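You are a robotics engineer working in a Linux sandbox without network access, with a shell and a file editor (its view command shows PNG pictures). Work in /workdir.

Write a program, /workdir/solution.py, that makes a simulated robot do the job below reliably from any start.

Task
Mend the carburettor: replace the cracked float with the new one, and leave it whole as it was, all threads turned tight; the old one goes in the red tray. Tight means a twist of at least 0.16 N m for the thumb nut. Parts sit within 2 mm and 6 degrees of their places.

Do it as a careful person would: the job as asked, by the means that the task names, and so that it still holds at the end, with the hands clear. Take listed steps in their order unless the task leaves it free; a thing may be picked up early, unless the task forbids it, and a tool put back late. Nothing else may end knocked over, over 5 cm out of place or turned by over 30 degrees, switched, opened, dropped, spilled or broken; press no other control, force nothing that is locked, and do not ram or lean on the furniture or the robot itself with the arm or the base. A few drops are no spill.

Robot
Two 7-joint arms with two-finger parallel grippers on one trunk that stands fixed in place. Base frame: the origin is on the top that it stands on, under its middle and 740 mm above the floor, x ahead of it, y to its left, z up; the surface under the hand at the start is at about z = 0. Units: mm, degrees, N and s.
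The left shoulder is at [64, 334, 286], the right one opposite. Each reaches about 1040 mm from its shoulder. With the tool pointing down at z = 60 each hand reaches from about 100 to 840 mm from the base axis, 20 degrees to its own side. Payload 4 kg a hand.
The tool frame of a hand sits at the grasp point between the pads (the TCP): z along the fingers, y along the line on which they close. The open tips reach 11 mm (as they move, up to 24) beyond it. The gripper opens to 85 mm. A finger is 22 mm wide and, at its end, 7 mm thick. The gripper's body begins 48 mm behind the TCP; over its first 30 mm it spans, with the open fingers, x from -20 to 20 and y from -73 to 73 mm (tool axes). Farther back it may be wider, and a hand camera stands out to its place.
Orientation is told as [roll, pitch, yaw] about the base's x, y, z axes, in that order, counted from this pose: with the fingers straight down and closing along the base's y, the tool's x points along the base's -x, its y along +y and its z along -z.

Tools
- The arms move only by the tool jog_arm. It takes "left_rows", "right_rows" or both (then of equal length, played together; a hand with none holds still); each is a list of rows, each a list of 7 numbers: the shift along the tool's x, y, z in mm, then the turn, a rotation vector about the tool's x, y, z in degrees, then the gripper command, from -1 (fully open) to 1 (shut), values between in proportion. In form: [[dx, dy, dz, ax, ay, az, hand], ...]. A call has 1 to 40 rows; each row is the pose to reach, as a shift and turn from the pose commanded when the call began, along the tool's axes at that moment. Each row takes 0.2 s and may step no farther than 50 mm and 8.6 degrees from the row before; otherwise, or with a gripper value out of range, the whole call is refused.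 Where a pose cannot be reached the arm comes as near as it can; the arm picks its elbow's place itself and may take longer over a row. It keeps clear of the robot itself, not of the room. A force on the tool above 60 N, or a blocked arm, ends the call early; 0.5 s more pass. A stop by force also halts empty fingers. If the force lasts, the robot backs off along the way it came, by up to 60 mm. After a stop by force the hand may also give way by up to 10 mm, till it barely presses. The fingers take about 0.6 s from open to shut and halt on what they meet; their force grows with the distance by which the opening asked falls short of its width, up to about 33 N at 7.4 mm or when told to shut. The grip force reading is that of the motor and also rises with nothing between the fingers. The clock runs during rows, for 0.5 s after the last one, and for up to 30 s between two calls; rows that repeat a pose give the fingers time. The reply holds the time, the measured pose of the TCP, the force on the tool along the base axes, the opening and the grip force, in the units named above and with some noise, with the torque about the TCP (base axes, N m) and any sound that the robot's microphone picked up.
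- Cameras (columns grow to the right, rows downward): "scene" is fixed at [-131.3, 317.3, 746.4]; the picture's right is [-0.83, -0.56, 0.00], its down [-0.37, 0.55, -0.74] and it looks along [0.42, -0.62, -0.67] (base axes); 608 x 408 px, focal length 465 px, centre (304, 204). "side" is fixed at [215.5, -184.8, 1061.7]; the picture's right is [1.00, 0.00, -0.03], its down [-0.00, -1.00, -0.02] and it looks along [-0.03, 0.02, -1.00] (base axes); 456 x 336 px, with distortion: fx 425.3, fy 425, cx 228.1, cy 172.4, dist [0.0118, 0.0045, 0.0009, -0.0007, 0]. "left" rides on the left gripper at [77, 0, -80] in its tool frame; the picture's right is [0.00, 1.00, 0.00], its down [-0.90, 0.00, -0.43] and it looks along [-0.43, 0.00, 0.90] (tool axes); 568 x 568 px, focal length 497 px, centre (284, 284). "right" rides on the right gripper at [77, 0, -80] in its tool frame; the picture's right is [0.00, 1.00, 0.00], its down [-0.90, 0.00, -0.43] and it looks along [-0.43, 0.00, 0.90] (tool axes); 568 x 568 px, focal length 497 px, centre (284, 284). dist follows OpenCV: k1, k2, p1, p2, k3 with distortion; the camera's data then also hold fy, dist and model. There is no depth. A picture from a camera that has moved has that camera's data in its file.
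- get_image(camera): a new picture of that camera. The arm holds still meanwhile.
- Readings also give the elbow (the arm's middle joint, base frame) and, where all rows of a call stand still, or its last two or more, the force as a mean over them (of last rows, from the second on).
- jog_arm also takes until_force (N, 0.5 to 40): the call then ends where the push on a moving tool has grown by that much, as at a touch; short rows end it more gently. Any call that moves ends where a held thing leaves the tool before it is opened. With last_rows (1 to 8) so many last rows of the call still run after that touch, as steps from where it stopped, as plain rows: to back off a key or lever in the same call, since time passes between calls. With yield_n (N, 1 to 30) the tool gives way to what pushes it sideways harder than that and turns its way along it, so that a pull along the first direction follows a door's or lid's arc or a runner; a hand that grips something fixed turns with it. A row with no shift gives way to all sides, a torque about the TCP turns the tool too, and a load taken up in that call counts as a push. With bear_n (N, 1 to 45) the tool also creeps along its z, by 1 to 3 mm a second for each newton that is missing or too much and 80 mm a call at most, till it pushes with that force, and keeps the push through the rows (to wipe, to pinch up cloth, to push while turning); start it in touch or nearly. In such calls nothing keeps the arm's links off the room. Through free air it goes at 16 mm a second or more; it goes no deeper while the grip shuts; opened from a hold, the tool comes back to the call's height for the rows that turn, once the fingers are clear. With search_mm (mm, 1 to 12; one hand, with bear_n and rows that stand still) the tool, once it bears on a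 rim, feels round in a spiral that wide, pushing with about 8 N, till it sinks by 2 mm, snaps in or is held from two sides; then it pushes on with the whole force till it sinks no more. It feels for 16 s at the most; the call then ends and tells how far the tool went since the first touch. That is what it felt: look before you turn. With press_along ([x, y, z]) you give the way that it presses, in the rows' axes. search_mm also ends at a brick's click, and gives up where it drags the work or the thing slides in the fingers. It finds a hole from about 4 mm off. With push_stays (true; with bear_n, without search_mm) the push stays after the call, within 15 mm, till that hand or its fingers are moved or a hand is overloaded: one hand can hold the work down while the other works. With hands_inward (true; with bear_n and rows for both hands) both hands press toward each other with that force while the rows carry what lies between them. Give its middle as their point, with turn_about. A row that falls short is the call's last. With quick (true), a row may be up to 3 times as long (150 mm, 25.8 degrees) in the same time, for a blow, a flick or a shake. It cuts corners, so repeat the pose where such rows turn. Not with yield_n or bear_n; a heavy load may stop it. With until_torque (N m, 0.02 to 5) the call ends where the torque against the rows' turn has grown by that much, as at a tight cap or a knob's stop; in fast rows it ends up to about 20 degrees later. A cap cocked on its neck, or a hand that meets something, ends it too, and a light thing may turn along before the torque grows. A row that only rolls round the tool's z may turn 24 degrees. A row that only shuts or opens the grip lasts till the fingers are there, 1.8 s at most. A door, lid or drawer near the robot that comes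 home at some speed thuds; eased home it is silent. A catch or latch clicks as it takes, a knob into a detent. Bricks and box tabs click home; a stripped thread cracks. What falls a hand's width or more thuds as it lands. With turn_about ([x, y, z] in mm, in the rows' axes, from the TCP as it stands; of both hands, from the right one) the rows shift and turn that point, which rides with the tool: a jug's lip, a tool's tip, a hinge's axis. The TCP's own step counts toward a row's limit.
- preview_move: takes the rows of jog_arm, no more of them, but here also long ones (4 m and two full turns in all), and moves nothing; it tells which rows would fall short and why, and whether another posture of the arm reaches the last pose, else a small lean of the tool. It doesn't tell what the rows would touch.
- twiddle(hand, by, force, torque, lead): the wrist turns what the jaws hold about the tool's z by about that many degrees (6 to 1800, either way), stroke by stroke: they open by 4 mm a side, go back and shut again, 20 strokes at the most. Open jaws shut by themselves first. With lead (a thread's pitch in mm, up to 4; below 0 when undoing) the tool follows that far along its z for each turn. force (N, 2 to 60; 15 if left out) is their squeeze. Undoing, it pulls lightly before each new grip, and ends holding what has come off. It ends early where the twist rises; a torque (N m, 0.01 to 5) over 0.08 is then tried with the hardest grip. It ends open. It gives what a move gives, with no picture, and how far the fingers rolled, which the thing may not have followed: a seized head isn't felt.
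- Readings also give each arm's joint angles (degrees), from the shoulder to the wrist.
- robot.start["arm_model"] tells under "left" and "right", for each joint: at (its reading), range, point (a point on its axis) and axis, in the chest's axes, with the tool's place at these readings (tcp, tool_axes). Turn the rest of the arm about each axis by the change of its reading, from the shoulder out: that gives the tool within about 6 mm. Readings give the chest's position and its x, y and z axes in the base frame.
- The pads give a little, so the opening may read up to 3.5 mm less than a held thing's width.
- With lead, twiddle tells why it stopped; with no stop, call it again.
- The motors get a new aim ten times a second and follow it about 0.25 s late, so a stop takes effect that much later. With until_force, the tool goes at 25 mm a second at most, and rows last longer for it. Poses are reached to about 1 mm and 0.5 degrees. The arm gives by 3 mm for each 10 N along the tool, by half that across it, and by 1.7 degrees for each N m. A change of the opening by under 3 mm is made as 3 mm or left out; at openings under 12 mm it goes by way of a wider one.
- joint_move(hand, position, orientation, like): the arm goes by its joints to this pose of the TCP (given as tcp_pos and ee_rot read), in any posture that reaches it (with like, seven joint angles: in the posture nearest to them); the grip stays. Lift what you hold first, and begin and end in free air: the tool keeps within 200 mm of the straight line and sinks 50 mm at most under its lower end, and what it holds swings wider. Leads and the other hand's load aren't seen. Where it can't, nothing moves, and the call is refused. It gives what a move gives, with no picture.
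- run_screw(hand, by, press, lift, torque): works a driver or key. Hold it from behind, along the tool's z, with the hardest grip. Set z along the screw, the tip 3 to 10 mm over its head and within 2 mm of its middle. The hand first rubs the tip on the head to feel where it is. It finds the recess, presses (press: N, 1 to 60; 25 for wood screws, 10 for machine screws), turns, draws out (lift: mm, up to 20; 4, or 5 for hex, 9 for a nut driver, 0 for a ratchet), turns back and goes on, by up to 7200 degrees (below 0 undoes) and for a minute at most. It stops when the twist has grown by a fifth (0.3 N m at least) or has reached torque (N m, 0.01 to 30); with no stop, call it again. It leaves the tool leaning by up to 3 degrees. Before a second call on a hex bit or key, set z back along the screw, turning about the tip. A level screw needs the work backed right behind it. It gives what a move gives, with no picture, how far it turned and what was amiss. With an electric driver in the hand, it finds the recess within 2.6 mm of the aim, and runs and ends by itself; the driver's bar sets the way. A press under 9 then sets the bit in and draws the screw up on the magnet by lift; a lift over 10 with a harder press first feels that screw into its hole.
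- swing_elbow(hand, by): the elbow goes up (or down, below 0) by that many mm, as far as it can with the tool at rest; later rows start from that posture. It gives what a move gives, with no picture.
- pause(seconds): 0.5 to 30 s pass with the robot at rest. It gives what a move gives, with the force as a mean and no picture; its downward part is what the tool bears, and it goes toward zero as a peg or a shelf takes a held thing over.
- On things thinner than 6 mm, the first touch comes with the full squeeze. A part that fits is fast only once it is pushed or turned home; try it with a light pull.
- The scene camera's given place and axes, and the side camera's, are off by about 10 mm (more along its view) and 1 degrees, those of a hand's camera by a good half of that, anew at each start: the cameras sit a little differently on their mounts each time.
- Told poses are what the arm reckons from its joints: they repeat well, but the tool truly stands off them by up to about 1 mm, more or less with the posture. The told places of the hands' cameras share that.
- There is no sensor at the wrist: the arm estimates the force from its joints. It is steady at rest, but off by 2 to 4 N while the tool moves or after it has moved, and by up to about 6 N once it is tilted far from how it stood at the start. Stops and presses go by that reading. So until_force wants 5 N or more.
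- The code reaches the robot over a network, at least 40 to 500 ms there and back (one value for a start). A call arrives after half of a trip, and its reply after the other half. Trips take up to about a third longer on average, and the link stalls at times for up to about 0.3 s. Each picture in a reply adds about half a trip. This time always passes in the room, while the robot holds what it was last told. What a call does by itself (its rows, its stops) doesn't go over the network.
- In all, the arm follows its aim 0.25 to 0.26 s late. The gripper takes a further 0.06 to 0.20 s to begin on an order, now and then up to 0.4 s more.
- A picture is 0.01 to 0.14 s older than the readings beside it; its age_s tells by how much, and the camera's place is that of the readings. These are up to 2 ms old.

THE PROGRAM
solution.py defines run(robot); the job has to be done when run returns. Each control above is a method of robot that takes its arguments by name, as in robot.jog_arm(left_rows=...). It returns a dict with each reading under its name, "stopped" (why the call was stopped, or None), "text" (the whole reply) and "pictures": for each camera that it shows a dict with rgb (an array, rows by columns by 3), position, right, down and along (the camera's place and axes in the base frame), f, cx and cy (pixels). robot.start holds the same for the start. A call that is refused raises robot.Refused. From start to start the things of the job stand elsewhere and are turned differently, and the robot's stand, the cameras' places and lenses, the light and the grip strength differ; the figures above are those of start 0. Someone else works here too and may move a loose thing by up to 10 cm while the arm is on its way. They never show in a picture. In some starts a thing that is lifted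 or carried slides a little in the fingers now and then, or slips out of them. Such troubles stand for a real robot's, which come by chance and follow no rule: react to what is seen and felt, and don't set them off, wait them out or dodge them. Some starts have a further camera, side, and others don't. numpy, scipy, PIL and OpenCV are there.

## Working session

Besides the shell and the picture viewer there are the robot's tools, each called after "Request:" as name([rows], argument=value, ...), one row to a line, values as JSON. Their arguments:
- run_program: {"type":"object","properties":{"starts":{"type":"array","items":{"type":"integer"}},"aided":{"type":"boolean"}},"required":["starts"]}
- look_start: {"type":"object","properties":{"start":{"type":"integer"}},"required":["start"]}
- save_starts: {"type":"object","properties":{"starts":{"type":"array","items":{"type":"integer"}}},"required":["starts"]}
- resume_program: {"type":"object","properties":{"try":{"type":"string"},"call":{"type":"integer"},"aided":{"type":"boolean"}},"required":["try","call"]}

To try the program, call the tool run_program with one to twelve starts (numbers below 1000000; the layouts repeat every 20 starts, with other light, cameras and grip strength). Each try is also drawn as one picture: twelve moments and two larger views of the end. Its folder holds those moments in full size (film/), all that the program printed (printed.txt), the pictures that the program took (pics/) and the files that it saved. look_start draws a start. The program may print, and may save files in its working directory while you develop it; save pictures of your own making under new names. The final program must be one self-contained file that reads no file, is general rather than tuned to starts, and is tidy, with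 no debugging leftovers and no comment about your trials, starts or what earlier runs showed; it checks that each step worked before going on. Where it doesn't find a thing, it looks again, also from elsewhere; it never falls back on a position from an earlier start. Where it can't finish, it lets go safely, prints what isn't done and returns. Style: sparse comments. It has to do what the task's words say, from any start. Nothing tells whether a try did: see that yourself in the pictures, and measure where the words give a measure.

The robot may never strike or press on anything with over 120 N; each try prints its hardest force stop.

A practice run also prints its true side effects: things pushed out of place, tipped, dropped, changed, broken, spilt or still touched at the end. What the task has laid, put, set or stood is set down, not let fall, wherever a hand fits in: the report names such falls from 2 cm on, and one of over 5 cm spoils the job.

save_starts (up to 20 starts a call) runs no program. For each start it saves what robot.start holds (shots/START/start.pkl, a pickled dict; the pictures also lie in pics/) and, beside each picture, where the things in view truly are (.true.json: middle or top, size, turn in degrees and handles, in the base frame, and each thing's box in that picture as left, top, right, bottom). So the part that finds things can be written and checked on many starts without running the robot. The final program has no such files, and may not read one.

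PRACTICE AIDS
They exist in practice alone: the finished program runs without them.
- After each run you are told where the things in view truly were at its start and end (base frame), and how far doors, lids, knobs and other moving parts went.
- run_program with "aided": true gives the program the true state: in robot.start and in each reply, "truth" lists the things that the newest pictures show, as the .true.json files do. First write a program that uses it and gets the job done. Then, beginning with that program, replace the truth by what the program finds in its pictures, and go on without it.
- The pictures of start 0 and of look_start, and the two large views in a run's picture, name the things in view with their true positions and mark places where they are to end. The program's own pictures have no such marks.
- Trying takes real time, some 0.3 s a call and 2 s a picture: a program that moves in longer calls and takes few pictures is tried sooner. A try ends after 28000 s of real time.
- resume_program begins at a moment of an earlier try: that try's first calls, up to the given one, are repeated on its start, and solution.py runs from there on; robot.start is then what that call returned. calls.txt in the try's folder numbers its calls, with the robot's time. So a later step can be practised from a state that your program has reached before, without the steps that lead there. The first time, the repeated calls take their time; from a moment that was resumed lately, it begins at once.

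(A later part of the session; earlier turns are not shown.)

View /workdir/runs/019_start3/film.png

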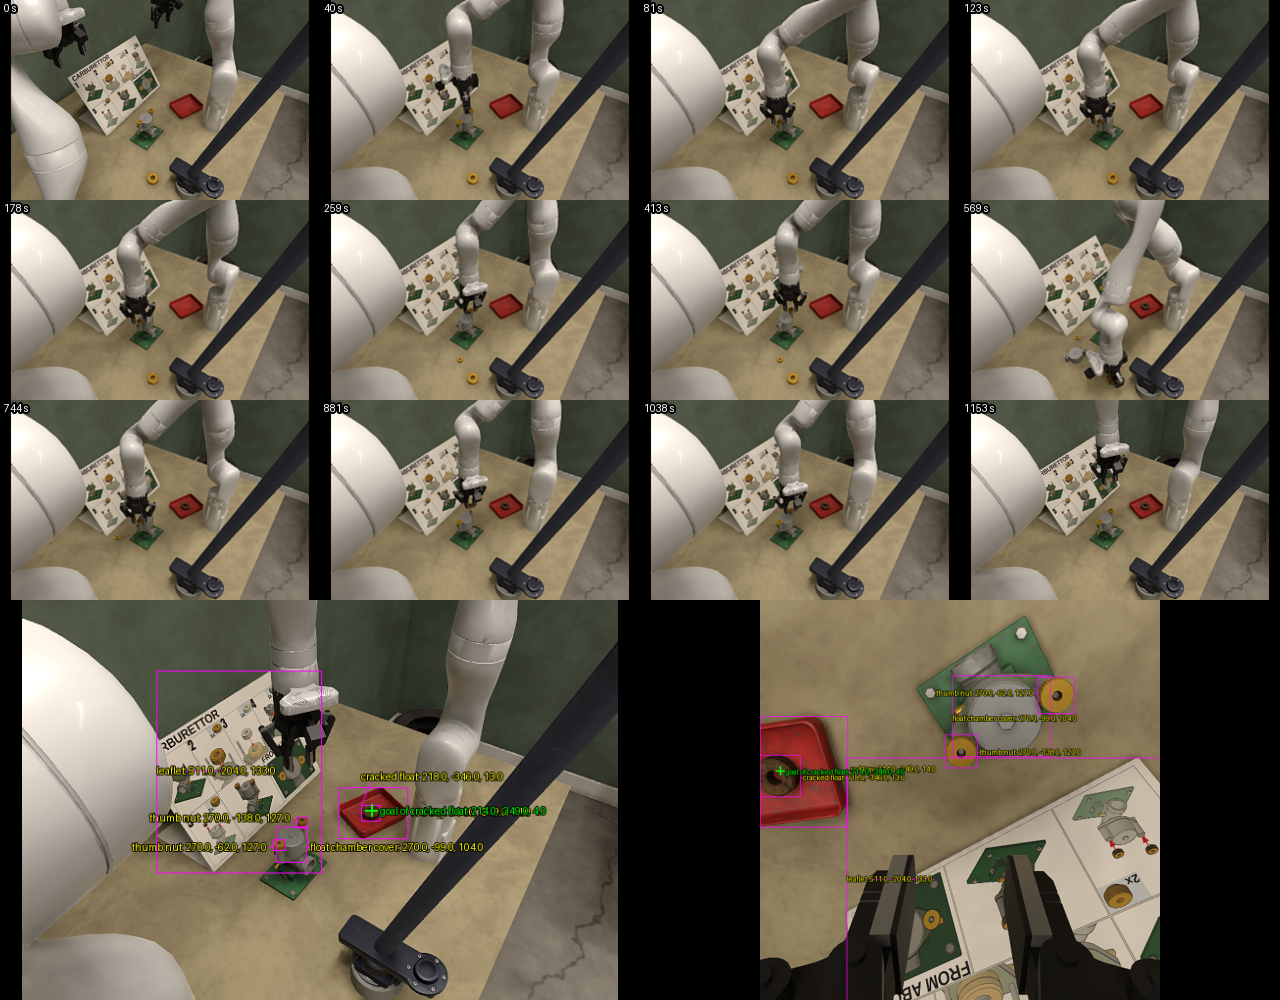

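```bash
cd /workdir; cut -c1-230 runs/019_start3/notes.txt | grep -v "\. shut\|\. settle\|gauge" | head -150
```

```text
   3   14.1 . travel P[255.4 -84.6 310. ] h-49 l0 p0 -> None at [255.9 -84.7 310.6] err [ 0.5 -0.1  0.6] tw -100 w 85.2 F [1.5 0.7 0.6] g 0.1 E [  69. -323.  706.]
   6   20.8 . travel P[255.4 -84.6 310. ] h51 l0 p0 -> None at [255.9 -84.5 310.6] err [0.5 0.1 0.6] tw 0 w 85.2 F [1.9 0.1 0.2] g 0.1 E [  71. -322.  706.]
   9   27.6 . travel P[255.4 -84.6 310. ] h151 l0 p0 -> None at [255.8 -84.3 310.3] err [0.4 0.3 0.3] tw 100 w 85.2 F [ 2.  -0.4  0.3] g 0.1 E [  71. -324.  706.]
  12   28.6 > calibrate M[ 269.3 -101.2    0. ] y87 s2.76 [3]
  13   32.9   . travel P[ 269.3 -101.2  205. ] h148 l0 p0 -> None at [ 269.7 -101.6  204.9] err [ 0.4 -0.4 -0.1] tw 100 w 85.2 F [ 0.9 -0.1  1.2] g 0.0 E [ 101. -287.  703.]
  16   39.7   . travel P[ 269.3 -101.2  205. ] h48 l0 p0 -> None at [ 269.7 -100.9  205.1] err [0.4 0.3 0.1] tw 0 w 85.2 F [1.9 0.8 0. ] g 0.0 E [  95. -283.  703.]
  19   46.5   . travel P[ 269.3 -101.2  205. ] h-52 l0 p0 -> None at [ 269.7 -101.3  204.9] err [ 0.4 -0.1 -0.1] tw -100 w 85.2 F [1.  0.3 0.6] g 0.0 E [  86. -276.  702.]
  21   47.6 < calibrate M[ 269.3 -101.2    0. ] y87 s2.76 [3] -> M[269.7 -99.8   0. ] y90 s12.00 
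  22   47.6 . chart M[269.7 -99.8   0. ] y90 s12.00 [5] -> None mount [-0.4 -1.2  1.8 -0.1 -0.2  0. ] carb [269.7 -99.8   0. ] shift [ 13.9 -16.6   0. ] leaflet M[ 411.3 -214.2    0. ] y180 s0.93 bare 976 right tray M[ 218. -347. 
  22   47.6 > bring first nut f
  22   47.6   > take first nut
  26   62.7     . travel P[269.9 -61.8 191.5] h157 l0 p0 -> None at [270.  -62.  191.5] err [ 0.1 -0.2  0. ] tw 105 w 32.0 F [0.9 1.6 2.6] g 0.2 E [ 124. -262.  696.]
  28   63.8     . measure first nut 5 -> True top [269.6 -61.7 134. ] yaw 0.0 s0.90 true [270.0, -62.0, 127.0] yaw -90.0 tilt 0
  30   68.6     . feel 146.5 10 -> True at [269.9 -61.3 147. ] err [0.3 0.4 0.5] tw 105 w 32.0 F [1.8 0.6 1. ] g 0.1 E [ 146. -237.  687.]
  32   69.6     . measure first nut 4 -> True top [269.9 -61.9 134. ] yaw 0.0 s0.96 true [270.0, -62.0, 127.0] yaw -90.0 tilt 0
  83  185.9     . feel 158.2 7 -> False at [270.7 -62.3 151.2] err [ 0.8 -0.4  0. ] tw 105 w 22.8 F [ 0.5 -1.2 -0.2] g 39.0 E [ 146. -240.  688.]
  90  201.1     . feel 158.6 7 -> False at [270.4 -62.5 151.6] err [ 0.5 -0.6  0. ] tw 105 w 22.8 F [ 0.9 -1.3 -0.2] g 38.4 E [ 147. -241.  688.]
  97  216.4     . feel 159.0 7 -> False at [270.5 -62.4 152.2] err [ 0.6 -0.5  0. ] tw 105 w 22.8 F [ 0.4 -0.1 -0.1] g 38.6 E [ 148. -243.  688.]
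 104  231.6     . feel 159.8 7 -> True at [270.7 -61.4 159.1] err [ 0.8  0.5 -0.7] tw 105 w 22.8 F [ 0.9 -0.5  0.6] g 39.2 E [ 145. -247.  690.]
 105  232.7     . feel 162.0 18 -> True at [270.3 -61.1 162.1] err [0.4 0.8 0.1] tw 105 w 22.8 F [ 1.3 -0.9 -0.4] g 38.9 E [ 143. -248.  690.]
 105  232.7   < take first nut -> True 
 105  232.7   > lay_aside first nut
 106  238.7     . travel P[215.   15.   71.5] h66 l0 p0 -> None at [215.8  15.3  70.7] err [ 0.8  0.3 -0.8] tw 0 w 22.8 F [ 0.7 -0.5  1.5] g 38.8 E [ 138. -130.  648.]
 108  243.6     . feel 20.5 6 -> False at [215.4  15.8  26.4] err [0.4 0.8 0. ] tw 0 w 22.8 F [3.5 0.3 1.1] g 38.5 E [155. -97. 623.]
 110  246.0     . set_down first nut P[215.   15.   26.5] h66 l0 p0 0.0 -> True 
 112  247.1     . measure first nut 14 -> True top [215.3  17.1  14. ] yaw -114.4 s0.95 true [215.0, 17.0, 7.0] yaw -34.0 tilt 0
 112  247.1   < lay_aside first nut -> True 
 112  247.1 < bring first nut f -> None 
 112  247.1 > bring second nut f
 112  247.1   > take second nut
 113  253.1     . travel P[ 269.4 -137.8  191.5] h148 l0 p0 -> None at [ 269.7 -137.3  191.5] err [0.3 0.5 0. ] tw 105 w 31.6 F [ 1.1  0.6 -0.4] g 0.0 E [  97. -305.  704.]
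 115  254.1     . measure second nut 5 -> True top [ 269.8 -137.5  134. ] yaw 0.0 s0.89 true [270.0, -138.0, 127.0] yaw -90.0 tilt 0
 117  258.9     . feel 146.5 10 -> True at [ 270.2 -136.9  146.5] err [0.4 0.6 0. ] tw 105 w 31.6 F [1.6 0.9 0.5] g 0.1 E [ 125. -276.  698.]
 119  259.9     . measure second nut 4 -> True top [ 269.7 -137.8  134. ] yaw 0.0 s0.94 true [270.0, -138.0, 127.0] yaw -90.0 tilt 0
 176  389.8     . feel 158.7 7 -> False at [ 270.3 -138.1  151.9] err [ 0.6 -0.3  0. ] tw 105 w 22.4 F [ 1.5  0.4 -0.4] g 39.1 E [ 122. -281.  699.]
 183  405.3     . feel 159.2 7 -> False at [ 270.4 -138.6  152.4] err [ 0.7 -0.8  0. ] tw 105 w 22.8 F [ 0.5  0.5 -0.8] g 38.6 E [ 123. -284.  699.]
 190  420.6     . feel 159.7 7 -> True at [ 270.6 -137.9  160.3] err [ 0.9 -0.1  0.6] tw 105 w 22.8 F [ 1.2  0.5 -0.2] g 39.1 E [ 119. -288.  700.]
 191  421.6     . feel 162.0 18 -> True at [ 270.6 -138.   161.8] err [ 0.9 -0.2 -0.2] tw 105 w 22.8 F [ 1.3  0.8 -1.2] g 38.3 E [ 117. -289.  701.]
 191  421.6   < take second nut -> True 
 191  421.6   > lay_aside second nut
 192  427.4     . travel P[365.  -15.   71.5] h46 l0 p0 -> None at [365.2 -15.   71.5] err [0.2 0.  0. ] tw 0 w 22.8 F [0.3 0.5 1.6] g 38.6 E [ 207. -132.  627.]
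 194  432.4     . feel 20.5 6 -> False at [365.6 -15.1  26.4] err [ 0.6 -0.1  0. ] tw 0 w 22.8 F [1.5 1.1 1.6] g 39.3 E [ 230. -112.  603.]
 196  434.8     . set_down second nut P[365.  -15.   26.5] h46 l0 p0 0.0 -> True 
 198  435.9     . measure second nut 14 -> True top [365.8 -14.   14. ] yaw -134.0 s1.00 true [366.0, -14.0, 7.0] yaw -42.0 tilt 0
 198  435.9   < lay_aside second nut -> True 
 198  435.9 < bring second nut f -> None 
 198  435.9 > bring cover f
 198  435.9   > take cover
 200  442.6     . travel P[269.7 -99.8 167. ] h90 l0 p0 -> None at [269.9 -99.9 167.4] err [ 0.2 -0.1  0.4] tw 42 w 84.8 F [ 0.9  1.  -0.3] g 0.0 E [ 120. -267.  697.]
 202  443.6     . measure cover 5 -> True top [269.7 -99.6 120. ] yaw 89.7 s0.67 true [270.0, -100.0, 104.0] yaw -90.0 tilt 0
 204  448.4     . feel 122.0 10 -> True at [270.5 -99.4 121.7] err [ 0.8  0.2 -0.3] tw 42 w 84.8 F [ 1.3 -0.1  1.5] g 0.0 E [ 145. -233.  687.]
 206  449.4     . measure cover 4 -> True top [269.9 -99.6 120. ] yaw 89.8 s0.76 true [270.0, -100.0, 104.0] yaw -90.0 tilt 0
 213  461.2     . feel 173.5 18 -> True at [ 270.3 -100.4  173. ] err [ 0.4 -0.8 -0.5] tw 42 w 55.6 F [ 1.5  1.6 -1.7] g 39.1 E [ 116. -269.  698.]
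 213  461.2   < take cover -> True 
 213  461.2   > lay_aside cover
 214  465.1     . travel P[305.   60.   81.9] h58 l0 p0 -> None at [304.9  59.2  81.2] err [-0.1 -0.8 -0.7] tw 0 w 55.6 F [ 2.4 -1.1  0.1] g 38.8 E [ 181. -112.  625.]
 216  469.9     . feel 30.9 6 -> False at [304.6  59.4  37.1] err [-0.4 -0.6  0. ] tw 0 w 55.6 F [ 1.2 -1.2  0.1] g 38.8 E [193. -87. 603.]
 218  472.6     . set_down cover P[305.   60.   36.9] h58 l0 p0 0.0 -> True 
 220  473.8     . measure cover 14 -> True top [304.5  60.   36. ] yaw 57.5 s0.94 true [305.0, 60.0, 20.0] yaw -122.0 tilt 0
 220  473.8   < lay_aside cover -> True 
 220  473.8 < bring cover f -> None 
 220  473.8 > bring baffle ring f
 220  473.8   > take baffle ring
 222  479.5     . travel P[269.7 -99.8 174.5] h90 l0 p0 -> None at [ 269.4 -100.6  174.9] err [-0.3 -0.8  0.4] tw 42 w 39.6 F [2.3 0.5 0.9] g 0.1 E [ 118. -273.  699.]
 224  480.5     . measure baffle ring 5 -> True top [269.8 -99.6 114. ] yaw 89.7 s0.97 true [270.0, -100.0, 110.0] yaw -90.0 tilt 0
 226  485.4     . feel 129.5 10 -> True at [ 269.  -100.2  129.4] err [-0.8 -0.6 -0.1] tw 42 w 39.6 F [1.4 0.  0.4] g 0.0 E [ 141. -240.  689.]
 228  486.4     . measure baffle ring 4 -> True top [269.6 -99.4 114. ] yaw 89.7 s0.93 true [270.0, -100.0, 110.0] yaw -90.0 tilt 0
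 235  495.7     . feel 144.1 18 -> True at [270.1 -98.7 144. ] err [ 0.5  0.7 -0.1] tw 42 w 26.8 F [0.2 1.2 0.1] g 39.0 E [ 133. -250.  692.]
 235  495.7   < take baffle ring -> True 
 235  495.7   > lay_aside baffle ring
 236  500.6     . travel P[ 335.  -225.    69.6] h21 l0 p0 -> None at [ 334.4 -225.1   68.7] err [-0.6 -0.1 -0.9] tw 0 w 26.8 F [ 2.  -0.4  0.9] g 38.7 E [ 212. -238.  667.]
 238  505.4     . feel 18.6 6 -> False at [ 334.7 -224.5   24.2] err [-0.3  0.5  0. ] tw 0 w 26.8 F [ 0.9 -0.3  1.6] g 38.9 E [ 264. -231.  640.]
 240  508.0     . set_down baffle ring P[ 335.  -225.    24.6] h21 l0 p0 0.0 -> True 
 242  509.1     . measure baffle ring 14 -> True top [ 333.4 -224.1    9. ] yaw 20.9 s0.94 true [334.0, -225.0, 5.0] yaw -159.0 tilt 0
 242  509.1   < lay_aside baffle ring -> True 
 242  509.1 < bring baffle ring f -> None 
 242  509.1 > bring cracked float f
 242  509.1   > take cracked float
 244  516.1     . travel P[269.7 -99.8 155. ] h90 l0 p0 -> None at [269.2 -99.7 155.4] err [-0.5  0.1  0.4] tw 42 w 57.6 F [ 0.6 -0.2  0.7] g 0.1 E [ 125. -257.  695.]
 246  517.1     . measure cracked float 5 -> True top [270.  -99.8 102. ] yaw 89.7 s0.70 true [270.0, -100.0, 93.0] yaw -90.0 tilt 0
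 248  521.9     . feel 110.0 10 -> True at [269.6 -99.4 110.7] err [-0.4  0.4  0.7] tw 42 w 57.6 F [2.3 0.7 1.1] g 0.0 E [ 153. -225.  683.]
 250  523.0     . measure cracked float 4 -> True top [ 269.7 -100.   102. ] yaw 89.7 s0.74 true [270.0, -100.0, 93.0] yaw -90.0 tilt 0
 257  534.1     . feel 146.0 18 -> True at [ 269.8 -100.2  145.5] err [ 0.1 -0.2 -0.5] tw 42 w 44.0 F [ 0.7  0.7 -2. ] g 38.5 E [ 132. -251.  693.]
 257  534.1   < take cracked float -> True 
 257  534.1   > lay_in_tray cracked float
 258  539.6     . travel P[ 224.2 -351.5   87.6] h144 l25 p25 -> None at [ 224.  -351.5   87.5] err [-0.2 -0.  -0.1] tw 151 w 44.0 F [1.9 0.5 1.8] g 38.1 E [ 224. -416.  664.]
 260  540.6     . see_tray view [ 218. -347.    0.] -> True M[ 212.8 -344.9    0. ] y66 s1.34 true [([214.0, -349.0, 14.0], -113.0)]
 263  547.7     . feel 29.1 6 -> True at [ 223.8 -351.6   30.8] err [-0.4 -0.1  1.7] tw 151 w 44.0 F [1.1 0.9 5. ] g 38.9 E [ 273. -480.  616.]
 265  550.7     . set_down cracked float P[ 224.2 -351.5   32.6] h144 l25 p25 4.0 -> True 
 266  552.7     . travel P[ 224.2 -351.5  130. ] h144 l25 p25 -> None at [ 223.9 -351.2  129.8] err [-0.3  0.3 -0.2] tw 151 w 57.6 F [ 0.4  0.4 -0.3] g 0.1 E [ 167. -432.  680.]
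 268  553.7     . see_tray view [ 212.8 -344.9    0. ] -> True M[ 215.8 -349.6    0. ] y66 s1.40 true [([214.0, -349.0, 14.0], -113.0)]
 270  555.2     . measure cracked float 16 -> True top [ 217.4 -345.8   22. ] yaw 143.8 s1.00 true [218.0, -346.0, 13.0] yaw -36.0 tilt 0
 270  555.2     . in_tray cracked float -> True 
 270  555.2   < lay_in_tray cracked float -> True 
 270  555.2 < bring cracked float f -> None 
 270  555.2 > bring new float f
 270  555.2   > take new float
 271  563.5     . travel P[130.1  46.9  71. ] h64 l0 p0 -> None at [129.6  46.7  70.8] err [-0.5 -0.2 -0.2] tw -15 w 57.6 F [ 1.3  0.6 -0.1] g 0.0 E [ 132. -122.  645.]
 273  564.5     . measure new float 14 -> True top [125.6  51.5  18. ] yaw 0.0 s0.87 true [126.0, 51.0, 9.0] yaw 130.0 tilt 0
 275  569.4     . feel 26.0 10 -> True at [125.6  51.6  26. ] err [-0.   0.1  0. ] tw -16 w 57.6 F [0.6 0.5 1.4] g 0.1 E [133. -84. 619.]
 277  570.5     . measure new float 4 -> True top [125.5  51.4  18. ] yaw 0.0 s0.96 true [126.0, 51.0, 9.0] yaw 130.0 tilt 0
 279  574.0   < take new float -> True 
 279  574.0   > fit new float
 280  578.3     . travel P[269.6 -99.4 160. ] h90 l0 p0 -> None at [269.2 -99.7 159.6] err [-0.4 -0.3 -0.4] tw 42 w 43.6 F [1.4 0.8 0.4] g 39.1 E [ 141. -276.  695.]
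 282  579.4     . in_hand new float -> F[268.5 -99.4 151.9] t0 s0.89 free [ 0.6 -0.6 -0.6] pitch 0.3 s0.94 flat [ 0.1 -0.6 -0. ] s0.89 off [-0.2  0.   8.2] true [269.0, -100.0, 143.0] yaw 155.0 tilt 0
 284  582.8     . feel 143.2 8 -> True at [269.8 -99.4 143.2] err [-0.4 -0.2  0. ] tw 42 w 43.6 F [ 2.  -0.7  1.1] g 38.5 E [ 149. -263.  692.]
 285  585.4     . feel 108.2 10 -> True at [270.2 -99.2 110.2] err [-0.  0.  2.] tw 42 w 43.6 F [ 1.5 -1.7  8.6] g 38.7 E [ 173. -242.  682.]
 289  589.1     . measure new float 4 -> True top [269.9 -99.2 102. ] yaw 0.0 s0.79 true [270.0, -99.0, 93.0] yaw 155.0 tilt 0
 289  589.1     . leave_seated new float -> True 
 289  589.1   < fit new float -> True 
 289  589.1 < bring new float f -> None 
 289  589.1 > bring baffle ring f
 289  589.1   > take baffle ring
 292  598.0     . travel P[ 333.4 -224.1   69.5] h-9 l0 p0 -> None at [ 333.5 -224.3   69.4] err [ 0.1 -0.2 -0.1] tw -30 w 39.6 F [0.7 0.  0.3] g 0.1 E [ 218. -257.  669.]
 294  599.0     . measure baffle ring 14 -> True top [ 333.4 -224.2    9. ] yaw 20.9 s0.99 true [334.0, -225.0, 5.0] yaw -159.0 tilt 0
 296  603.8     . feel 24.5 10 -> True at [ 333.5 -223.9   24.3] err [ 0.1  0.3 -0.2] tw -30 w 39.6 F [ 1.4 -0.6  0.7] g 0.0 E [ 269. -243.  641.]
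 298  604.8     . measure baffle ring 4 -> True top [ 333.1 -224.2    9. ] yaw 20.9 s0.83 true [334.0, -225.0, 5.0] yaw -159.0 tilt 0
 300  607.8   < take baffle ring -> True 
 300  607.8   > fit baffle ring
 301  613.9     . travel P[269.6 -99.4 158.1] h90 l0 p0 -> None at [268.6 -99.7 158.3] err [-1.  -0.3  0.2] tw 42 w 26.8 F [1.8 0.1 1.4] g 39.1 E [ 138. -273.  695.]
 303  615.0     . in_hand baffle ring -> F[269.  -98.  142.7] t0 s0.75 free [ 1.6 -0.4  0.1] pitch -0.0 s0.75 flat [ 1.7 -0.5  0. ] s0.75 off [-0.4  0.  15.4] true [269.0, -99.0, 138.0] yaw -60.0 tilt 0
 305  618.3     . feel 141.0 8 -> True at [ 269.7 -100.6  140.3] err [-0.4  0.1 -0.7] tw 42 w 26.8 F [1.2 0.  0.8] g 38.8 E [ 150. -263.  691.]
 306  619.9     . feel 127.4 10 -> True at [ 270.  -100.5  129.6] err [-0.1  0.2  2.2] tw 42 w 26.8 F [ 1.2 -0.5  6.4] g 38.8 E [ 158. -256.  688.]
 310  623.7     . measure baffle ring 4 -> True top [269.8 -99.4 114. ] yaw 89.7 s0.92 true [270.0, -100.0, 110.0] yaw -60.0 tilt 0
 310  623.7     . leave_seated baffle ring -> True 
 310  623.7   < fit baffle ring -> True 
 310  623.7 < bring baffle ring f -> None 
 310  623.7 > bring cover f
 310  623.7   > take cover
 313  630.5     . travel P[304.5  60.   83. ] h58 l0 p0 -> None at [304.3  60.3  83.3] err [-0.2  0.3  0.3] tw -0 w 84.8 F [ 0.8 -0.9  0.1] g 0.1 E [ 207. -128.  625.]
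 315  631.6     . measure cover 14 -> True top [304.4  59.9  36. ] yaw 57.5 s0.90 true [305.0, 60.0, 20.0] yaw -122.0 tilt 0
 317  636.5     . feel 38.0 10 -> True at [303.7  60.   37.3] err [-0.7  0.1 -0.7] tw -0 w 84.8 F [ 1.4 -0.2  1. ] g 0.1 E [ 222. -104.  602.]
 319  637.5     . measure cover 4 -> True top [304.1  60.1  36. ] yaw 57.6 s0.86 true [305.0, 60.0, 20.0] yaw -122.0 tilt 0
 321  641.1   < take cover -> True 
 321  641.1   > fit cover
 322  645.2     . travel P[269.9 -99.6 187.5] h90 l0 p0 -> None at [ 269.5 -100.1  187.4] err [-0.4 -0.5 -0.1] tw 42 w 55.6 F [ 1.8  0.5 -2. ] g 38.8 E [ 122. -288.  700.]
 324  646.3     . in_hand cover -> F[269.2 -99.7 185.6] t0 s0.82 free [ 0.2 -0.4 -0.1] pitch -0.2 s0.82 flat [ 0.2 -0.4 -0. ] s0.82 off [0.1 0.  1.8] true [270.0, -100.0, 169.0] yaw -90.0 tilt 0
 326  649.8     . feel 170.3 8 -> True at [270.1 -99.5 170. ] err [-0.1  0.4 -0.3] tw 43 w 55.6 F [ 2.   0.9 -0.2] g 38.3 E [ 133. -279.  697.]
 327  653.2     . feel 119.8 10 -> True at [270.  -99.3 121.9] err [-0.2  0.6  2.1] tw 43 w 55.6 F [1.6 1.3 4.1] g 38.6 E [ 165. -251.  685.]
 331  657.1     . measure cover 4 -> True top [269.9 -99.1 120. ] yaw 90.1 s0.72 true [270.0, -99.0, 104.0] yaw -90.0 tilt 0
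 331  657.1     . leave_seated cover -> True 
 331  657.1   < fit cover -> True 
 331  657.1 < bring cover f -> None 
 331  657.1 > bring first nut f
 331  657.1   > take first nut
 334  663.9     . travel P[215.3  17.1  71.5] h66 l0 p0 -> None at [215.   17.2  71. ] err [-0.3  0.1 -0.5] tw 0 w 32.8 F [1.5 1.  0.5] g 0.1 E [ 175. -145.  646.]
 336  664.9     . measure first nut 14 -> True top [215.4  17.2  14. ] yaw -114.4 s0.94 true [215.0, 17.0, 7.0] yaw -34.0 tilt 0
 338  669.7     . feel 26.5 10 -> True at [214.9  17.1  26.6] err [-0.5 -0.1  0.1] tw 0 w 32.8 F [0.9 0.8 1.2] g 0.0 E [ 189. -111.  622.]
 340  670.7     . measure first nut 4 -> True top [214.9  17.3  14. ] yaw -114.4 s0.95 true [215.0, 17.0, 7.0] yaw -34.0 tilt 0
 342  673.6   < take first nut -> True 
```

Request:
run_program(starts=[5,7,9,10,13,8,12,15,16,17,18,19], aided=true)

```text
start 5: the program ran to its end; ended at 1107 s after 552 calls; force stops 0; side effects: none; picture: runs/020_start5/film.png
truly, at the start (base frame, mm): new float middle [406.0, -89.0, 9.0], turned 109.0 degrees; float chamber cover middle [320.0, -200.0, 104.0], turned -90.0 degrees; thumb nut middle [320.0, -162.0, 127.0], turned -90.0 degrees; thumb nut middle [320.0, -238.0, 127.0], turned -90.0 degrees; red tray top [230.0, -383.0, 4.0], turned -107.0 degrees; leaflet middle [584.0, -317.0, 133.0], turned -96.0 degrees; red tray middle [230.0, -383.0, 14.0], turned -107.0 degrees
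truly, at the end (base frame, mm): new float middle [320.0, -200.0, 93.0], turned -166.0 degrees; float chamber cover middle [320.0, -201.0, 104.0], turned -90.0 degrees; thumb nut middle [320.0, -162.0, 127.0], turned 32.0 degrees; thumb nut middle [320.0, -238.0, 127.0], turned 44.0 degrees; cracked float middle [230.0, -381.0, 13.0], turned 164.0 degrees; red tray top [230.0, -383.0, 4.0], turned -107.0 degrees; red tray middle [230.0, -383.0, 14.0], turned -107.0 degrees; leaflet middle [584.0, -317.0, 133.0], turned -96.0 degrees
The float is replaced and both nuts are tight.
calls 552 t 1106.5 cpu 11

start 7: the program ran to its end; ended at 8 s after 3 calls; force stops 0; side effects: none; picture: runs/020_start7/film.png
truly, at the start (base frame, mm): new float middle [138.0, 60.0, 9.0], turned 72.0 degrees; float chamber cover middle [270.0, -50.0, 104.0], turned -90.0 degrees; thumb nut middle [270.0, -12.0, 127.0], turned -90.0 degrees; thumb nut middle [270.0, -88.0, 127.0], turned -90.0 degrees; red tray top [211.0, -281.0, 4.0], turned -112.0 degrees; leaflet middle [530.0, -60.0, 133.0], turned -84.0 degrees; red tray middle [211.0, -281.0, 14.0], turned -112.0 degrees
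truly, at the end (base frame, mm): new float middle [138.0, 60.0, 9.0], turned 72.0 degrees; float chamber cover middle [270.0, -50.0, 104.0], turned -90.0 degrees; thumb nut middle [270.0, -12.0, 127.0], turned -90.0 degrees; thumb nut middle [270.0, -88.0, 127.0], turned -90.0 degrees; red tray top [211.0, -281.0, 4.0], turned -112.0 degrees
Stopped: there is no free way. Not done: find the carburettor; take off the first nut; take off the second nut; take off the cover; take off the baffle ring; put the cracked float in the tray; fit the new float; fit the baffle ring; fit the cover; fit the first nut; fit the second nut; tighten the first nut; tighten the second nut
calls 3 t 7.7 cpu 1

start 9: the program ran to its end; ended at 6 s after 3 calls; force stops 0; side effects: none; picture: runs/020_start9/film.png
truly, at the start (base frame, mm): new float middle [466.0, -89.0, 9.0], turned 101.0 degrees; float chamber cover middle [450.0, 20.0, 104.0], turned 0.0 degrees; thumb nut middle [412.0, 20.0, 127.0], turned 0.0 degrees; thumb nut middle [488.0, 20.0, 127.0], turned 0.0 degrees; red tray top [753.0, 56.0, 4.0], turned -37.0 degrees; leaflet middle [386.0, 252.0, 133.0], turned 15.0 degrees
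truly, at the end (base frame, mm): new float middle [466.0, -89.0, 9.0], turned 101.0 degrees; float chamber cover middle [450.0, 20.0, 104.0], turned 0.0 degrees; thumb nut middle [412.0, 20.0, 127.0], turned 0.0 degrees; thumb nut middle [488.0, 20.0, 127.0], turned 0.0 degrees; red tray top [753.0, 56.0, 4.0], turned -37.0 degrees; leaflet middle [386.0, 252.0, 133.0], turned 15.0 degrees
Stopped: there is no free way. Not done: find the carburettor; take off the first nut; take off the second nut; take off the cover; take off the baffle ring; put the cracked float in the tray; fit the new float; fit the baffle ring; fit the cover; fit the first nut; fit the second nut; tighten the first nut; tighten the second nut
calls 3 t 5.8 cpu 1

start 10: the program ran to its end; ended at 1104 s after 618 calls; force stops 0; side effects: none; picture: runs/020_start10/film.png
truly, at the start (base frame, mm): new float middle [188.0, -110.0, 9.0], turned 112.0 degrees; float chamber cover middle [320.0, -150.0, 104.0], turned -90.0 degrees; thumb nut middle [320.0, -112.0, 127.0], turned -90.0 degrees; thumb nut middle [320.0, -188.0, 127.0], turned -90.0 degrees; red tray top [291.0, -430.0, 4.0], turned -114.0 degrees; leaflet middle [610.0, -99.0, 133.0], turned -77.0 degrees; red tray middle [291.0, -430.0, 14.0], turned -114.0 degrees
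truly, at the end (base frame, mm): new float middle [320.0, -149.0, 93.0], turned 81.0 degrees; float chamber cover middle [320.0, -150.0, 104.0], turned -89.0 degrees; thumb nut middle [320.0, -112.0, 127.0], turned 63.0 degrees; thumb nut middle [320.0, -188.0, 127.0], turned 48.0 degrees; cracked float middle [292.0, -425.0, 13.0], turned 158.0 degrees; red tray top [291.0, -430.0, 4.0], turned -114.0 degrees; leaflet middle [610.0, -99.0, 133.0], turned -77.0 degrees; red tray middle [291.0, -430.0, 14.0], turned -114.0 degrees
 273  520.0   < fit new float -> False 
 346  615.7     . in_hand cover -> None free [ 1.1  0.  -2. ] pitch -0.1 s0.35 flat [ 4.1  2.5 -2. ] s0.37 off [0.4 0.  2.6] true [318.0, -147.0, 151.0] yaw -93.0 tilt 9
 354  630.6   < fit cover -> False 
The float is replaced and both nuts are tight.
calls 618 t 1103.5 cpu 12

start 13: the program ran to its end; ended at 28 s after 15 calls; force stops 0; side effects: none; picture: runs/020_start13/film.png
truly, at the start (base frame, mm): new float middle [601.0, 18.0, 9.0], turned 151.0 degrees; float chamber cover middle [450.0, 20.0, 104.0], turned 0.0 degrees; thumb nut middle [412.0, 20.0, 127.0], turned 0.0 degrees; thumb nut middle [488.0, 20.0, 127.0], turned 0.0 degrees; red tray top [738.0, -78.0, 4.0], turned 16.0 degrees; leaflet middle [395.0, 334.0, 133.0], turned -4.0 degrees
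truly, at the end (base frame, mm): new float middle [601.0, 18.0, 9.0], turned 151.0 degrees; float chamber cover middle [450.0, 20.0, 104.0], turned 0.0 degrees; thumb nut middle [412.0, 20.0, 127.0], turned 0.0 degrees; thumb nut middle [488.0, 20.0, 127.0], turned 0.0 degrees; red tray top [738.0, -78.0, 4.0], turned 16.0 degrees; leaflet middle [395.0, 334.0, 133.0], turned -4.0 degrees
Stopped: there is no free way. Not done: find the carburettor; take off the first nut; take off the second nut; take off the cover; take off the baffle ring; put the cracked float in the tray; fit the new float; fit the baffle ring; fit the cover; fit the first nut; fit the second nut; tighten the first nut; tighten the second nut
calls 15 t 27.9 cpu 2

start 8: the program ran to its end; ended at 1017 s after 566 calls; force stops 0; side effects: none; picture: runs/020_start8/film.png
truly, at the start (base frame, mm): new float middle [236.0, 63.0, 9.0], turned 14.0 degrees; float chamber cover middle [320.0, -150.0, 104.0], turned -90.0 degrees; thumb nut middle [320.0, -112.0, 127.0], turned -90.0 degrees; thumb nut middle [320.0, -188.0, 127.0], turned -90.0 degrees; red tray top [294.0, -399.0, 4.0], turned -115.0 degrees; leaflet middle [623.0, -108.0, 133.0], turned -110.0 degrees; red tray middle [294.0, -399.0, 14.0], turned -115.0 degrees
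truly, at the end (base frame, mm): new float middle [320.0, -150.0, 93.0], turned 38.0 degrees; float chamber cover middle [320.0, -149.0, 104.0], turned -90.0 degrees; thumb nut middle [320.0, -112.0, 127.0], turned 44.0 degrees; thumb nut middle [320.0, -188.0, 127.0], turned 19.0 degrees; cracked float middle [298.0, -397.0, 13.0], turned 149.0 degrees; red tray top [294.0, -399.0, 4.0], turned -115.0 degrees; red tray middle [294.0, -399.0, 14.0], turned -115.0 degrees; leaflet middle [623.0, -108.0, 133.0], turned -110.0 degrees
 437  781.3     < find second nut [319.7 -30.   14. ] -> None top [274.5  56.5  14. ] tilt 0 line None true [275.0, 57.0, 7.0] yaw -32.0 tilt 0
The float is replaced and both nuts are tight.
calls 566 t 1016.5 cpu 12

start 12: the program ran to its end; ended at 7 s after 3 calls; force stops 0; side effects: none; picture: runs/020_start12/film.png
truly, at the start (base frame, mm): new float middle [236.0, -34.0, 9.0], turned 54.0 degrees; float chamber cover middle [320.0, -100.0, 104.0], turned -90.0 degrees; thumb nut middle [320.0, -62.0, 127.0], turned -90.0 degrees; thumb nut middle [320.0, -138.0, 127.0], turned -90.0 degrees; red tray top [326.0, -327.0, 4.0], turned -97.0 degrees; leaflet middle [574.0, -198.0, 133.0], turned -74.0 degrees; red tray middle [326.0, -327.0, 14.0], turned -97.0 degrees
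truly, at the end (base frame, mm): new float middle [236.0, -34.0, 9.0], turned 54.0 degrees; float chamber cover middle [320.0, -100.0, 104.0], turned -90.0 degrees; thumb nut middle [320.0, -62.0, 127.0], turned -90.0 degrees; thumb nut middle [320.0, -138.0, 127.0], turned -90.0 degrees; red tray top [326.0, -327.0, 4.0], turned -97.0 degrees; red tray middle [326.0, -327.0, 14.0], turned -97.0 degrees
Stopped: there is no free way. Not done: find the carburettor; take off the first nut; take off the second nut; take off the cover; take off the baffle ring; put the cracked float in the tray; fit the new float; fit the baffle ring; fit the cover; fit the first nut; fit the second nut; tighten the first nut; tighten the second nut
calls 3 t 6.6 cpu 1

start 15: the program ran to its end; ended at 855 s after 488 calls; force stops 0; side effects: none; picture: runs/020_start15/film.png
truly, at the start (base frame, mm): new float middle [327.0, 95.0, 9.0], turned -63.0 degrees; float chamber cover middle [270.0, -150.0, 104.0], turned -90.0 degrees; thumb nut middle [270.0, -112.0, 127.0], turned -90.0 degrees; thumb nut middle [270.0, -188.0, 127.0], turned -90.0 degrees; red tray top [364.0, -368.0, 4.0], turned -79.0 degrees; leaflet middle [567.0, -157.0, 133.0], turned -93.0 degrees; red tray middle [364.0, -368.0, 14.0], turned -79.0 degrees
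truly, at the end (base frame, mm): 
 106  210.2     ! jog_arm heard: thud | stopped in row 18 (right hand): the held thing left the tool; the commanded pose is now the measured one
 106  210.2   x lay_aside first nut Slipped()
 113  218.6   < find first nut [263.3 -40.3 182. ] -> None top [263.4 -48.5  14. ] tilt 0 line None true [264.0, -48.0, 7.0] yaw -2.0 tilt 0
 189  371.2     ! jog_arm heard: thud | stopped in row 4 (right hand): the held thing left the tool; the commanded pose is now the measured one
 189  371.2   x lay_aside second nut Slipped()
 196  382.5   < find second nut [ 273.6 -189.4  182.2] -> None top [ 305.1 -294.4    0. ] tilt 180 line None true [305.0, -294.0, 7.0] yaw -17.0 tilt 180
 444  762.4     < find second nut [ 305.1 -294.4    0. ] -> None top [ 304.8 -294.5    0. ] tilt 180 line None true [305.0, -294.0, 7.0] yaw -17.0 tilt 180
 455  786.1     < find second nut [ 304.8 -294.5    0. ] -> None top [ 305.  -294.6    0. ] tilt 180 line None true [305.0, -294.0, 7.0] yaw -17.0 tilt 180
 466  803.6     < find second nut [ 305.  -294.6    0. ] -> None top [ 305.  -294.6    0. ] tilt 180 line None true [305.0, -294.0, 7.0] yaw -17.0 tilt 180
 478  833.0     < find second nut [ 305.  -294.6    0. ] -> None top [ 304.9 -294.6    0. ] tilt 180 line None true [305.0, -294.0, 7.0] yaw -17.0 tilt 180
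 485  847.2     x lay_aside second nut Trouble('there is no free place for the second nut')
 485  847.2   x fit second nut Trouble('there is no free place for the second nut')
Stopped: there is no free place for the second nut. Not done: fit the second nut; tighten the first nut; tighten the second nut
 485  847.2   x lay_aside second nut Trouble('there is no free place for the second nut')
calls 488 t 854.8 cpu 15

start 16: the program ran to its end; ended at 50 s after 27 calls; force stops 0; side effects: none; picture: runs/020_start16/film.png
truly, at the start (base frame, mm): new float middle [251.0, 92.0, 9.0], turned -137.0 degrees; float chamber cover middle [270.0, -50.0, 104.0], turned -90.0 degrees; thumb nut middle [270.0, -12.0, 127.0], turned -90.0 degrees; thumb nut middle [270.0, -88.0, 127.0], turned -90.0 degrees; red tray top [252.0, -328.0, 4.0], turned -63.0 degrees; leaflet middle [579.0, -113.0, 133.0], turned -75.0 degrees; red tray middle [252.0, -328.0, 14.0], turned -63.0 degrees
truly, at the end (base frame, mm): new float middle [251.0, 92.0, 9.0], turned -137.0 degrees; float chamber cover middle [270.0, -50.0, 104.0], turned -90.0 degrees; thumb nut middle [270.0, -12.0, 127.0], turned -90.0 degrees; thumb nut middle [270.0, -88.0, 127.0], turned -90.0 degrees; red tray top [252.0, -328.0, 4.0], turned -63.0 degrees; leaflet middle [579.0, -113.0, 133.0], turned -75.0 degrees; red tray middle [252.0, -328.0, 14.0], turned -63.0 degrees
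  25   47.3     ! jog_arm right hand out of reach, approached as far as the arm can: row 4 (row 4: joint 1 at its end (1 is at the shoulder); short by 13.0 mm and 3.0 degrees)
  26   48.8     ! jog_arm right hand out of reach, approached as far as the arm can: row 4 (row 4: joint 1 at its end (1 is at the shoulder); short by 16.0 mm and 4.0 degrees)
  26   48.8   x take first nut Trouble('the arm was stopped on its way')
Stopped: the arm was stopped on its way. Not done: take off the first nut; take off the second nut; take off the cover; take off the baffle ring; put the cracked float in the tray; fit the new float; fit the baffle ring; fit the cover; fit the first nut; fit the second nut; tighten the first nut; tighten the second nut
calls 27 t 50.3 cpu 5

start 17: the program ran to its end; ended at 955 s after 549 calls; force stops 0; side effects: none; picture: runs/020_start17/film.png
truly, at the start (base frame, mm): new float middle [253.0, 32.0, 9.0], turned -66.0 degrees; float chamber cover middle [270.0, -100.0, 104.0], turned -90.0 degrees; thumb nut middle [270.0, -62.0, 127.0], turned -90.0 degrees; thumb nut middle [270.0, -138.0, 127.0], turned -90.0 degrees; red tray top [246.0, -250.0, 4.0], turned -99.0 degrees; leaflet middle [582.0, -55.0, 133.0], turned -87.0 degrees; red tray middle [246.0, -250.0, 14.0], turned -99.0 degrees
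truly, at the end (base frame, mm): new float middle [270.0, -100.0, 93.0], turned -37.0 degrees; float chamber cover middle [270.0, -100.0, 104.0], turned -89.0 degrees; thumb nut middle [270.0, -62.0, 127.0], turned 35.0 degrees; thumb nut middle [270.0, -138.0, 127.0], turned 42.0 degrees; cracked float middle [243.0, -248.0, 13.0], turned -7.0 degrees; red tray top [246.0, -250.0, 4.0], turned -99.0 degrees; red tray middle [246.0, -250.0, 14.0], turned -99.0 degrees; leaflet middle [582.0, -55.0, 133.0], turned -87.0 degrees
The float is replaced and both nuts are tight.
calls 549 t 955.1 cpu 11

start 18: the program ran to its end; ended at 1003 s after 571 calls; force stops 0; side effects: none; picture: runs/020_start18/film.png
truly, at the start (base frame, mm): new float middle [416.0, 7.0, 9.0], turned -109.0 degrees; float chamber cover middle [370.0, -150.0, 104.0], turned -90.0 degrees; thumb nut middle [370.0, -112.0, 127.0], turned -90.0 degrees; thumb nut middle [370.0, -188.0, 127.0], turned -90.0 degrees; red tray top [346.0, -368.0, 4.0], turned -101.0 degrees; leaflet middle [674.0, -108.0, 133.0], turned -71.0 degrees; red tray middle [346.0, -368.0, 14.0], turned -101.0 degrees
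truly, at the end (base frame, mm): new float middle [371.0, -150.0, 93.0], turned -63.0 degrees; float chamber cover middle [370.0, -151.0, 104.0], turned -90.0 degrees; thumb nut middle [370.0, -112.0, 127.0], turned 52.0 degrees; thumb nut middle [370.0, -188.0, 127.0], turned 28.0 degrees; cracked float middle [346.0, -364.0, 13.0], turned 144.0 degrees; red tray top [346.0, -368.0, 4.0], turned -101.0 degrees; red tray middle [346.0, -368.0, 14.0], turned -101.0 degrees; leaflet middle [674.0, -108.0, 133.0], turned -71.0 degrees
The float is replaced and both nuts are tight.
calls 571 t 1002.5 cpu 11

start 19: the program ran to its end; ended at 1059 s after 560 calls; force stops 0; side effects: none; picture: runs/020_start19/film.png
truly, at the start (base frame, mm): new float middle [378.0, -20.0, 9.0], turned 159.0 degrees; float chamber cover middle [550.0, 20.0, 104.0], turned 0.0 degrees; thumb nut middle [512.0, 20.0, 127.0], turned 0.0 degrees; thumb nut middle [588.0, 20.0, 127.0], turned 0.0 degrees; red tray top [702.0, -48.0, 4.0], turned -2.0 degrees; leaflet middle [452.0, 224.0, 133.0], turned -14.0 degrees
truly, at the end (base frame, mm): new float middle [550.0, 21.0, 93.0], turned 114.0 degrees; float chamber cover middle [550.0, 20.0, 104.0], turned 0.0 degrees; thumb nut middle [512.0, 20.0, 127.0], turned 137.0 degrees; thumb nut middle [588.0, 20.0, 127.0], turned 165.0 degrees; cracked float middle [701.0, -44.0, 13.0], turned 69.0 degrees; red tray top [702.0, -48.0, 4.0], turned -2.0 degrees; leaflet middle [452.0, 224.0, 133.0], turned -14.0 degrees; red tray middle [702.0, -48.0, 14.0], turned -2.0 degrees
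 341  629.4     . start_thread  -> False 
The float is replaced and both nuts are tight.
calls 560 t 1059.1 cpu 11
```

```bash
cd /workdir; for s in 7 9 12 13 16; do echo == $s; cut -c1-260 runs/020_start$s/notes.txt | tail -14; done; diff <(sed -n '/def route/,/def travel/p' dev/old/p4_job.py) /dev/null | head -40
```

```text
== 7
   2    6.2 x travel P[265.3 -62.4 310. ] h153 l0 p0 Trouble('there is no free way')
   2    6.2 > withdraw 
   3    7.7 < withdraw  -> None 
== 9
   2    4.6 x travel P[481.4  14.5 310. ] h-137 l0 p0 Trouble('there is no free way')
   2    4.6 > withdraw 
   3    5.8 < withdraw  -> None 
== 12
   2    5.5 x travel P[ 322.6 -151.   310. ] h134 l0 p0 Trouble('there is no free way')
   2    5.5 > withdraw 
   3    6.6 < withdraw  -> None 
== 13
   3    7.9 . travel P[451.1  38.2 310. ] h-137 l0 p0 -> None at [450.9  38.2 309.9] err [-0.2  0.  -0.1] tw -100 w 85.2 F [-1.2  0.5  0.6] g 0.1 E [268. 292. 650.]
   6   14.0 . travel P[451.1  38.2 310. ] h-37 l0 p0 -> None at [450.6  38.3 310.2] err [-0.5  0.1  0.2] tw 0 w 85.2 F [-0.2  1.8 -0.1] g 0.1 E [229. 258. 664.]
   9   20.1 . travel P[451.1  38.2 310. ] h63 l0 p0 -> None at [451.1  38.7 309.8] err [-0.   0.5 -0.2] tw 100 w 85.2 F [-0.7 -0.2  1.8] g 0.1 E [203. 225. 668.]
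  14   26.7 x travel P[449.1  21.6 310. ] h142 l0 p0 Trouble('there is no free way')
  14   26.7 > withdraw 
  15   27.9 < withdraw  -> None 
== 16
  13   26.8   . travel P[273.3 -50.1 205. ] h-47 l0 p0 -> None at [272.9 -49.8 205.1] err [-0.4  0.3  0.1] tw -100 w 85.1 F [-0.4  0.4  0.1] g 0.1 E [ 274. -334.  649.]
  16   33.1   . travel P[273.3 -50.1 205. ] h53 l0 p0 -> None at [273.3 -49.8 204.7] err [-0.   0.3 -0.3] tw 0 w 85.1 F [ 0.4 -0.1  0.2] g 0.0 E [ 371. -343.  569.]
  19   39.4   . travel P[273.3 -50.1 205. ] h153 l0 p0 -> None at [273.3 -49.8 204.9] err [-0.   0.3 -0.1] tw 100 w 85.1 F [1.1 1.3 0.2] g 0.0 E [ 369. -344.  571.]
  21   40.4 < calibrate M[273.3 -50.1   0. ] y89 s2.52 [3] -> M[269.6 -49.5   0. ] y90 s12.00 
  22   40.4 . chart M[269.6 -49.5   0. ] y90 s12.00 [5] -> None mount [ -4.8   2.2 -15.3   0.5   0.    0.6] carb [269.6 -49.5   0. ] shift [-17.5  20.6   0. ] leaflet M[ 477.3 -190.1    0. ] y207 s0.48 bare 1442 right tray M[ 251.1 -320.4    0. ] y114 s0.99 ne
  22   40.4 > bring first nut f
  22   40.4   > take first nut
  25   47.3     ! jog_arm right hand out of reach, approached as far as the arm can: row 4 (row 4: joint 1 at its end (1 is at the shoulder); short by 13.0 mm and 3.0 degrees)
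  26   48.8     ! jog_arm right hand out of reach, approached as far as the arm can: row 4 (row 4: joint 1 at its end (1 is at the shoulder); short by 16.0 mm and 4.0 degrees)
  26   48.8     x travel P[269.7 -11.5 191.5] h162 l0 p0 Trouble('the arm was stopped on its way')
  26   48.8   x take first nut Trouble('the arm was stopped on its way')
  26   48.8 x bring first nut f Trouble('the arm was stopped on its way')
  26   48.8 > withdraw 
  27   50.3 < withdraw  -> None 
```

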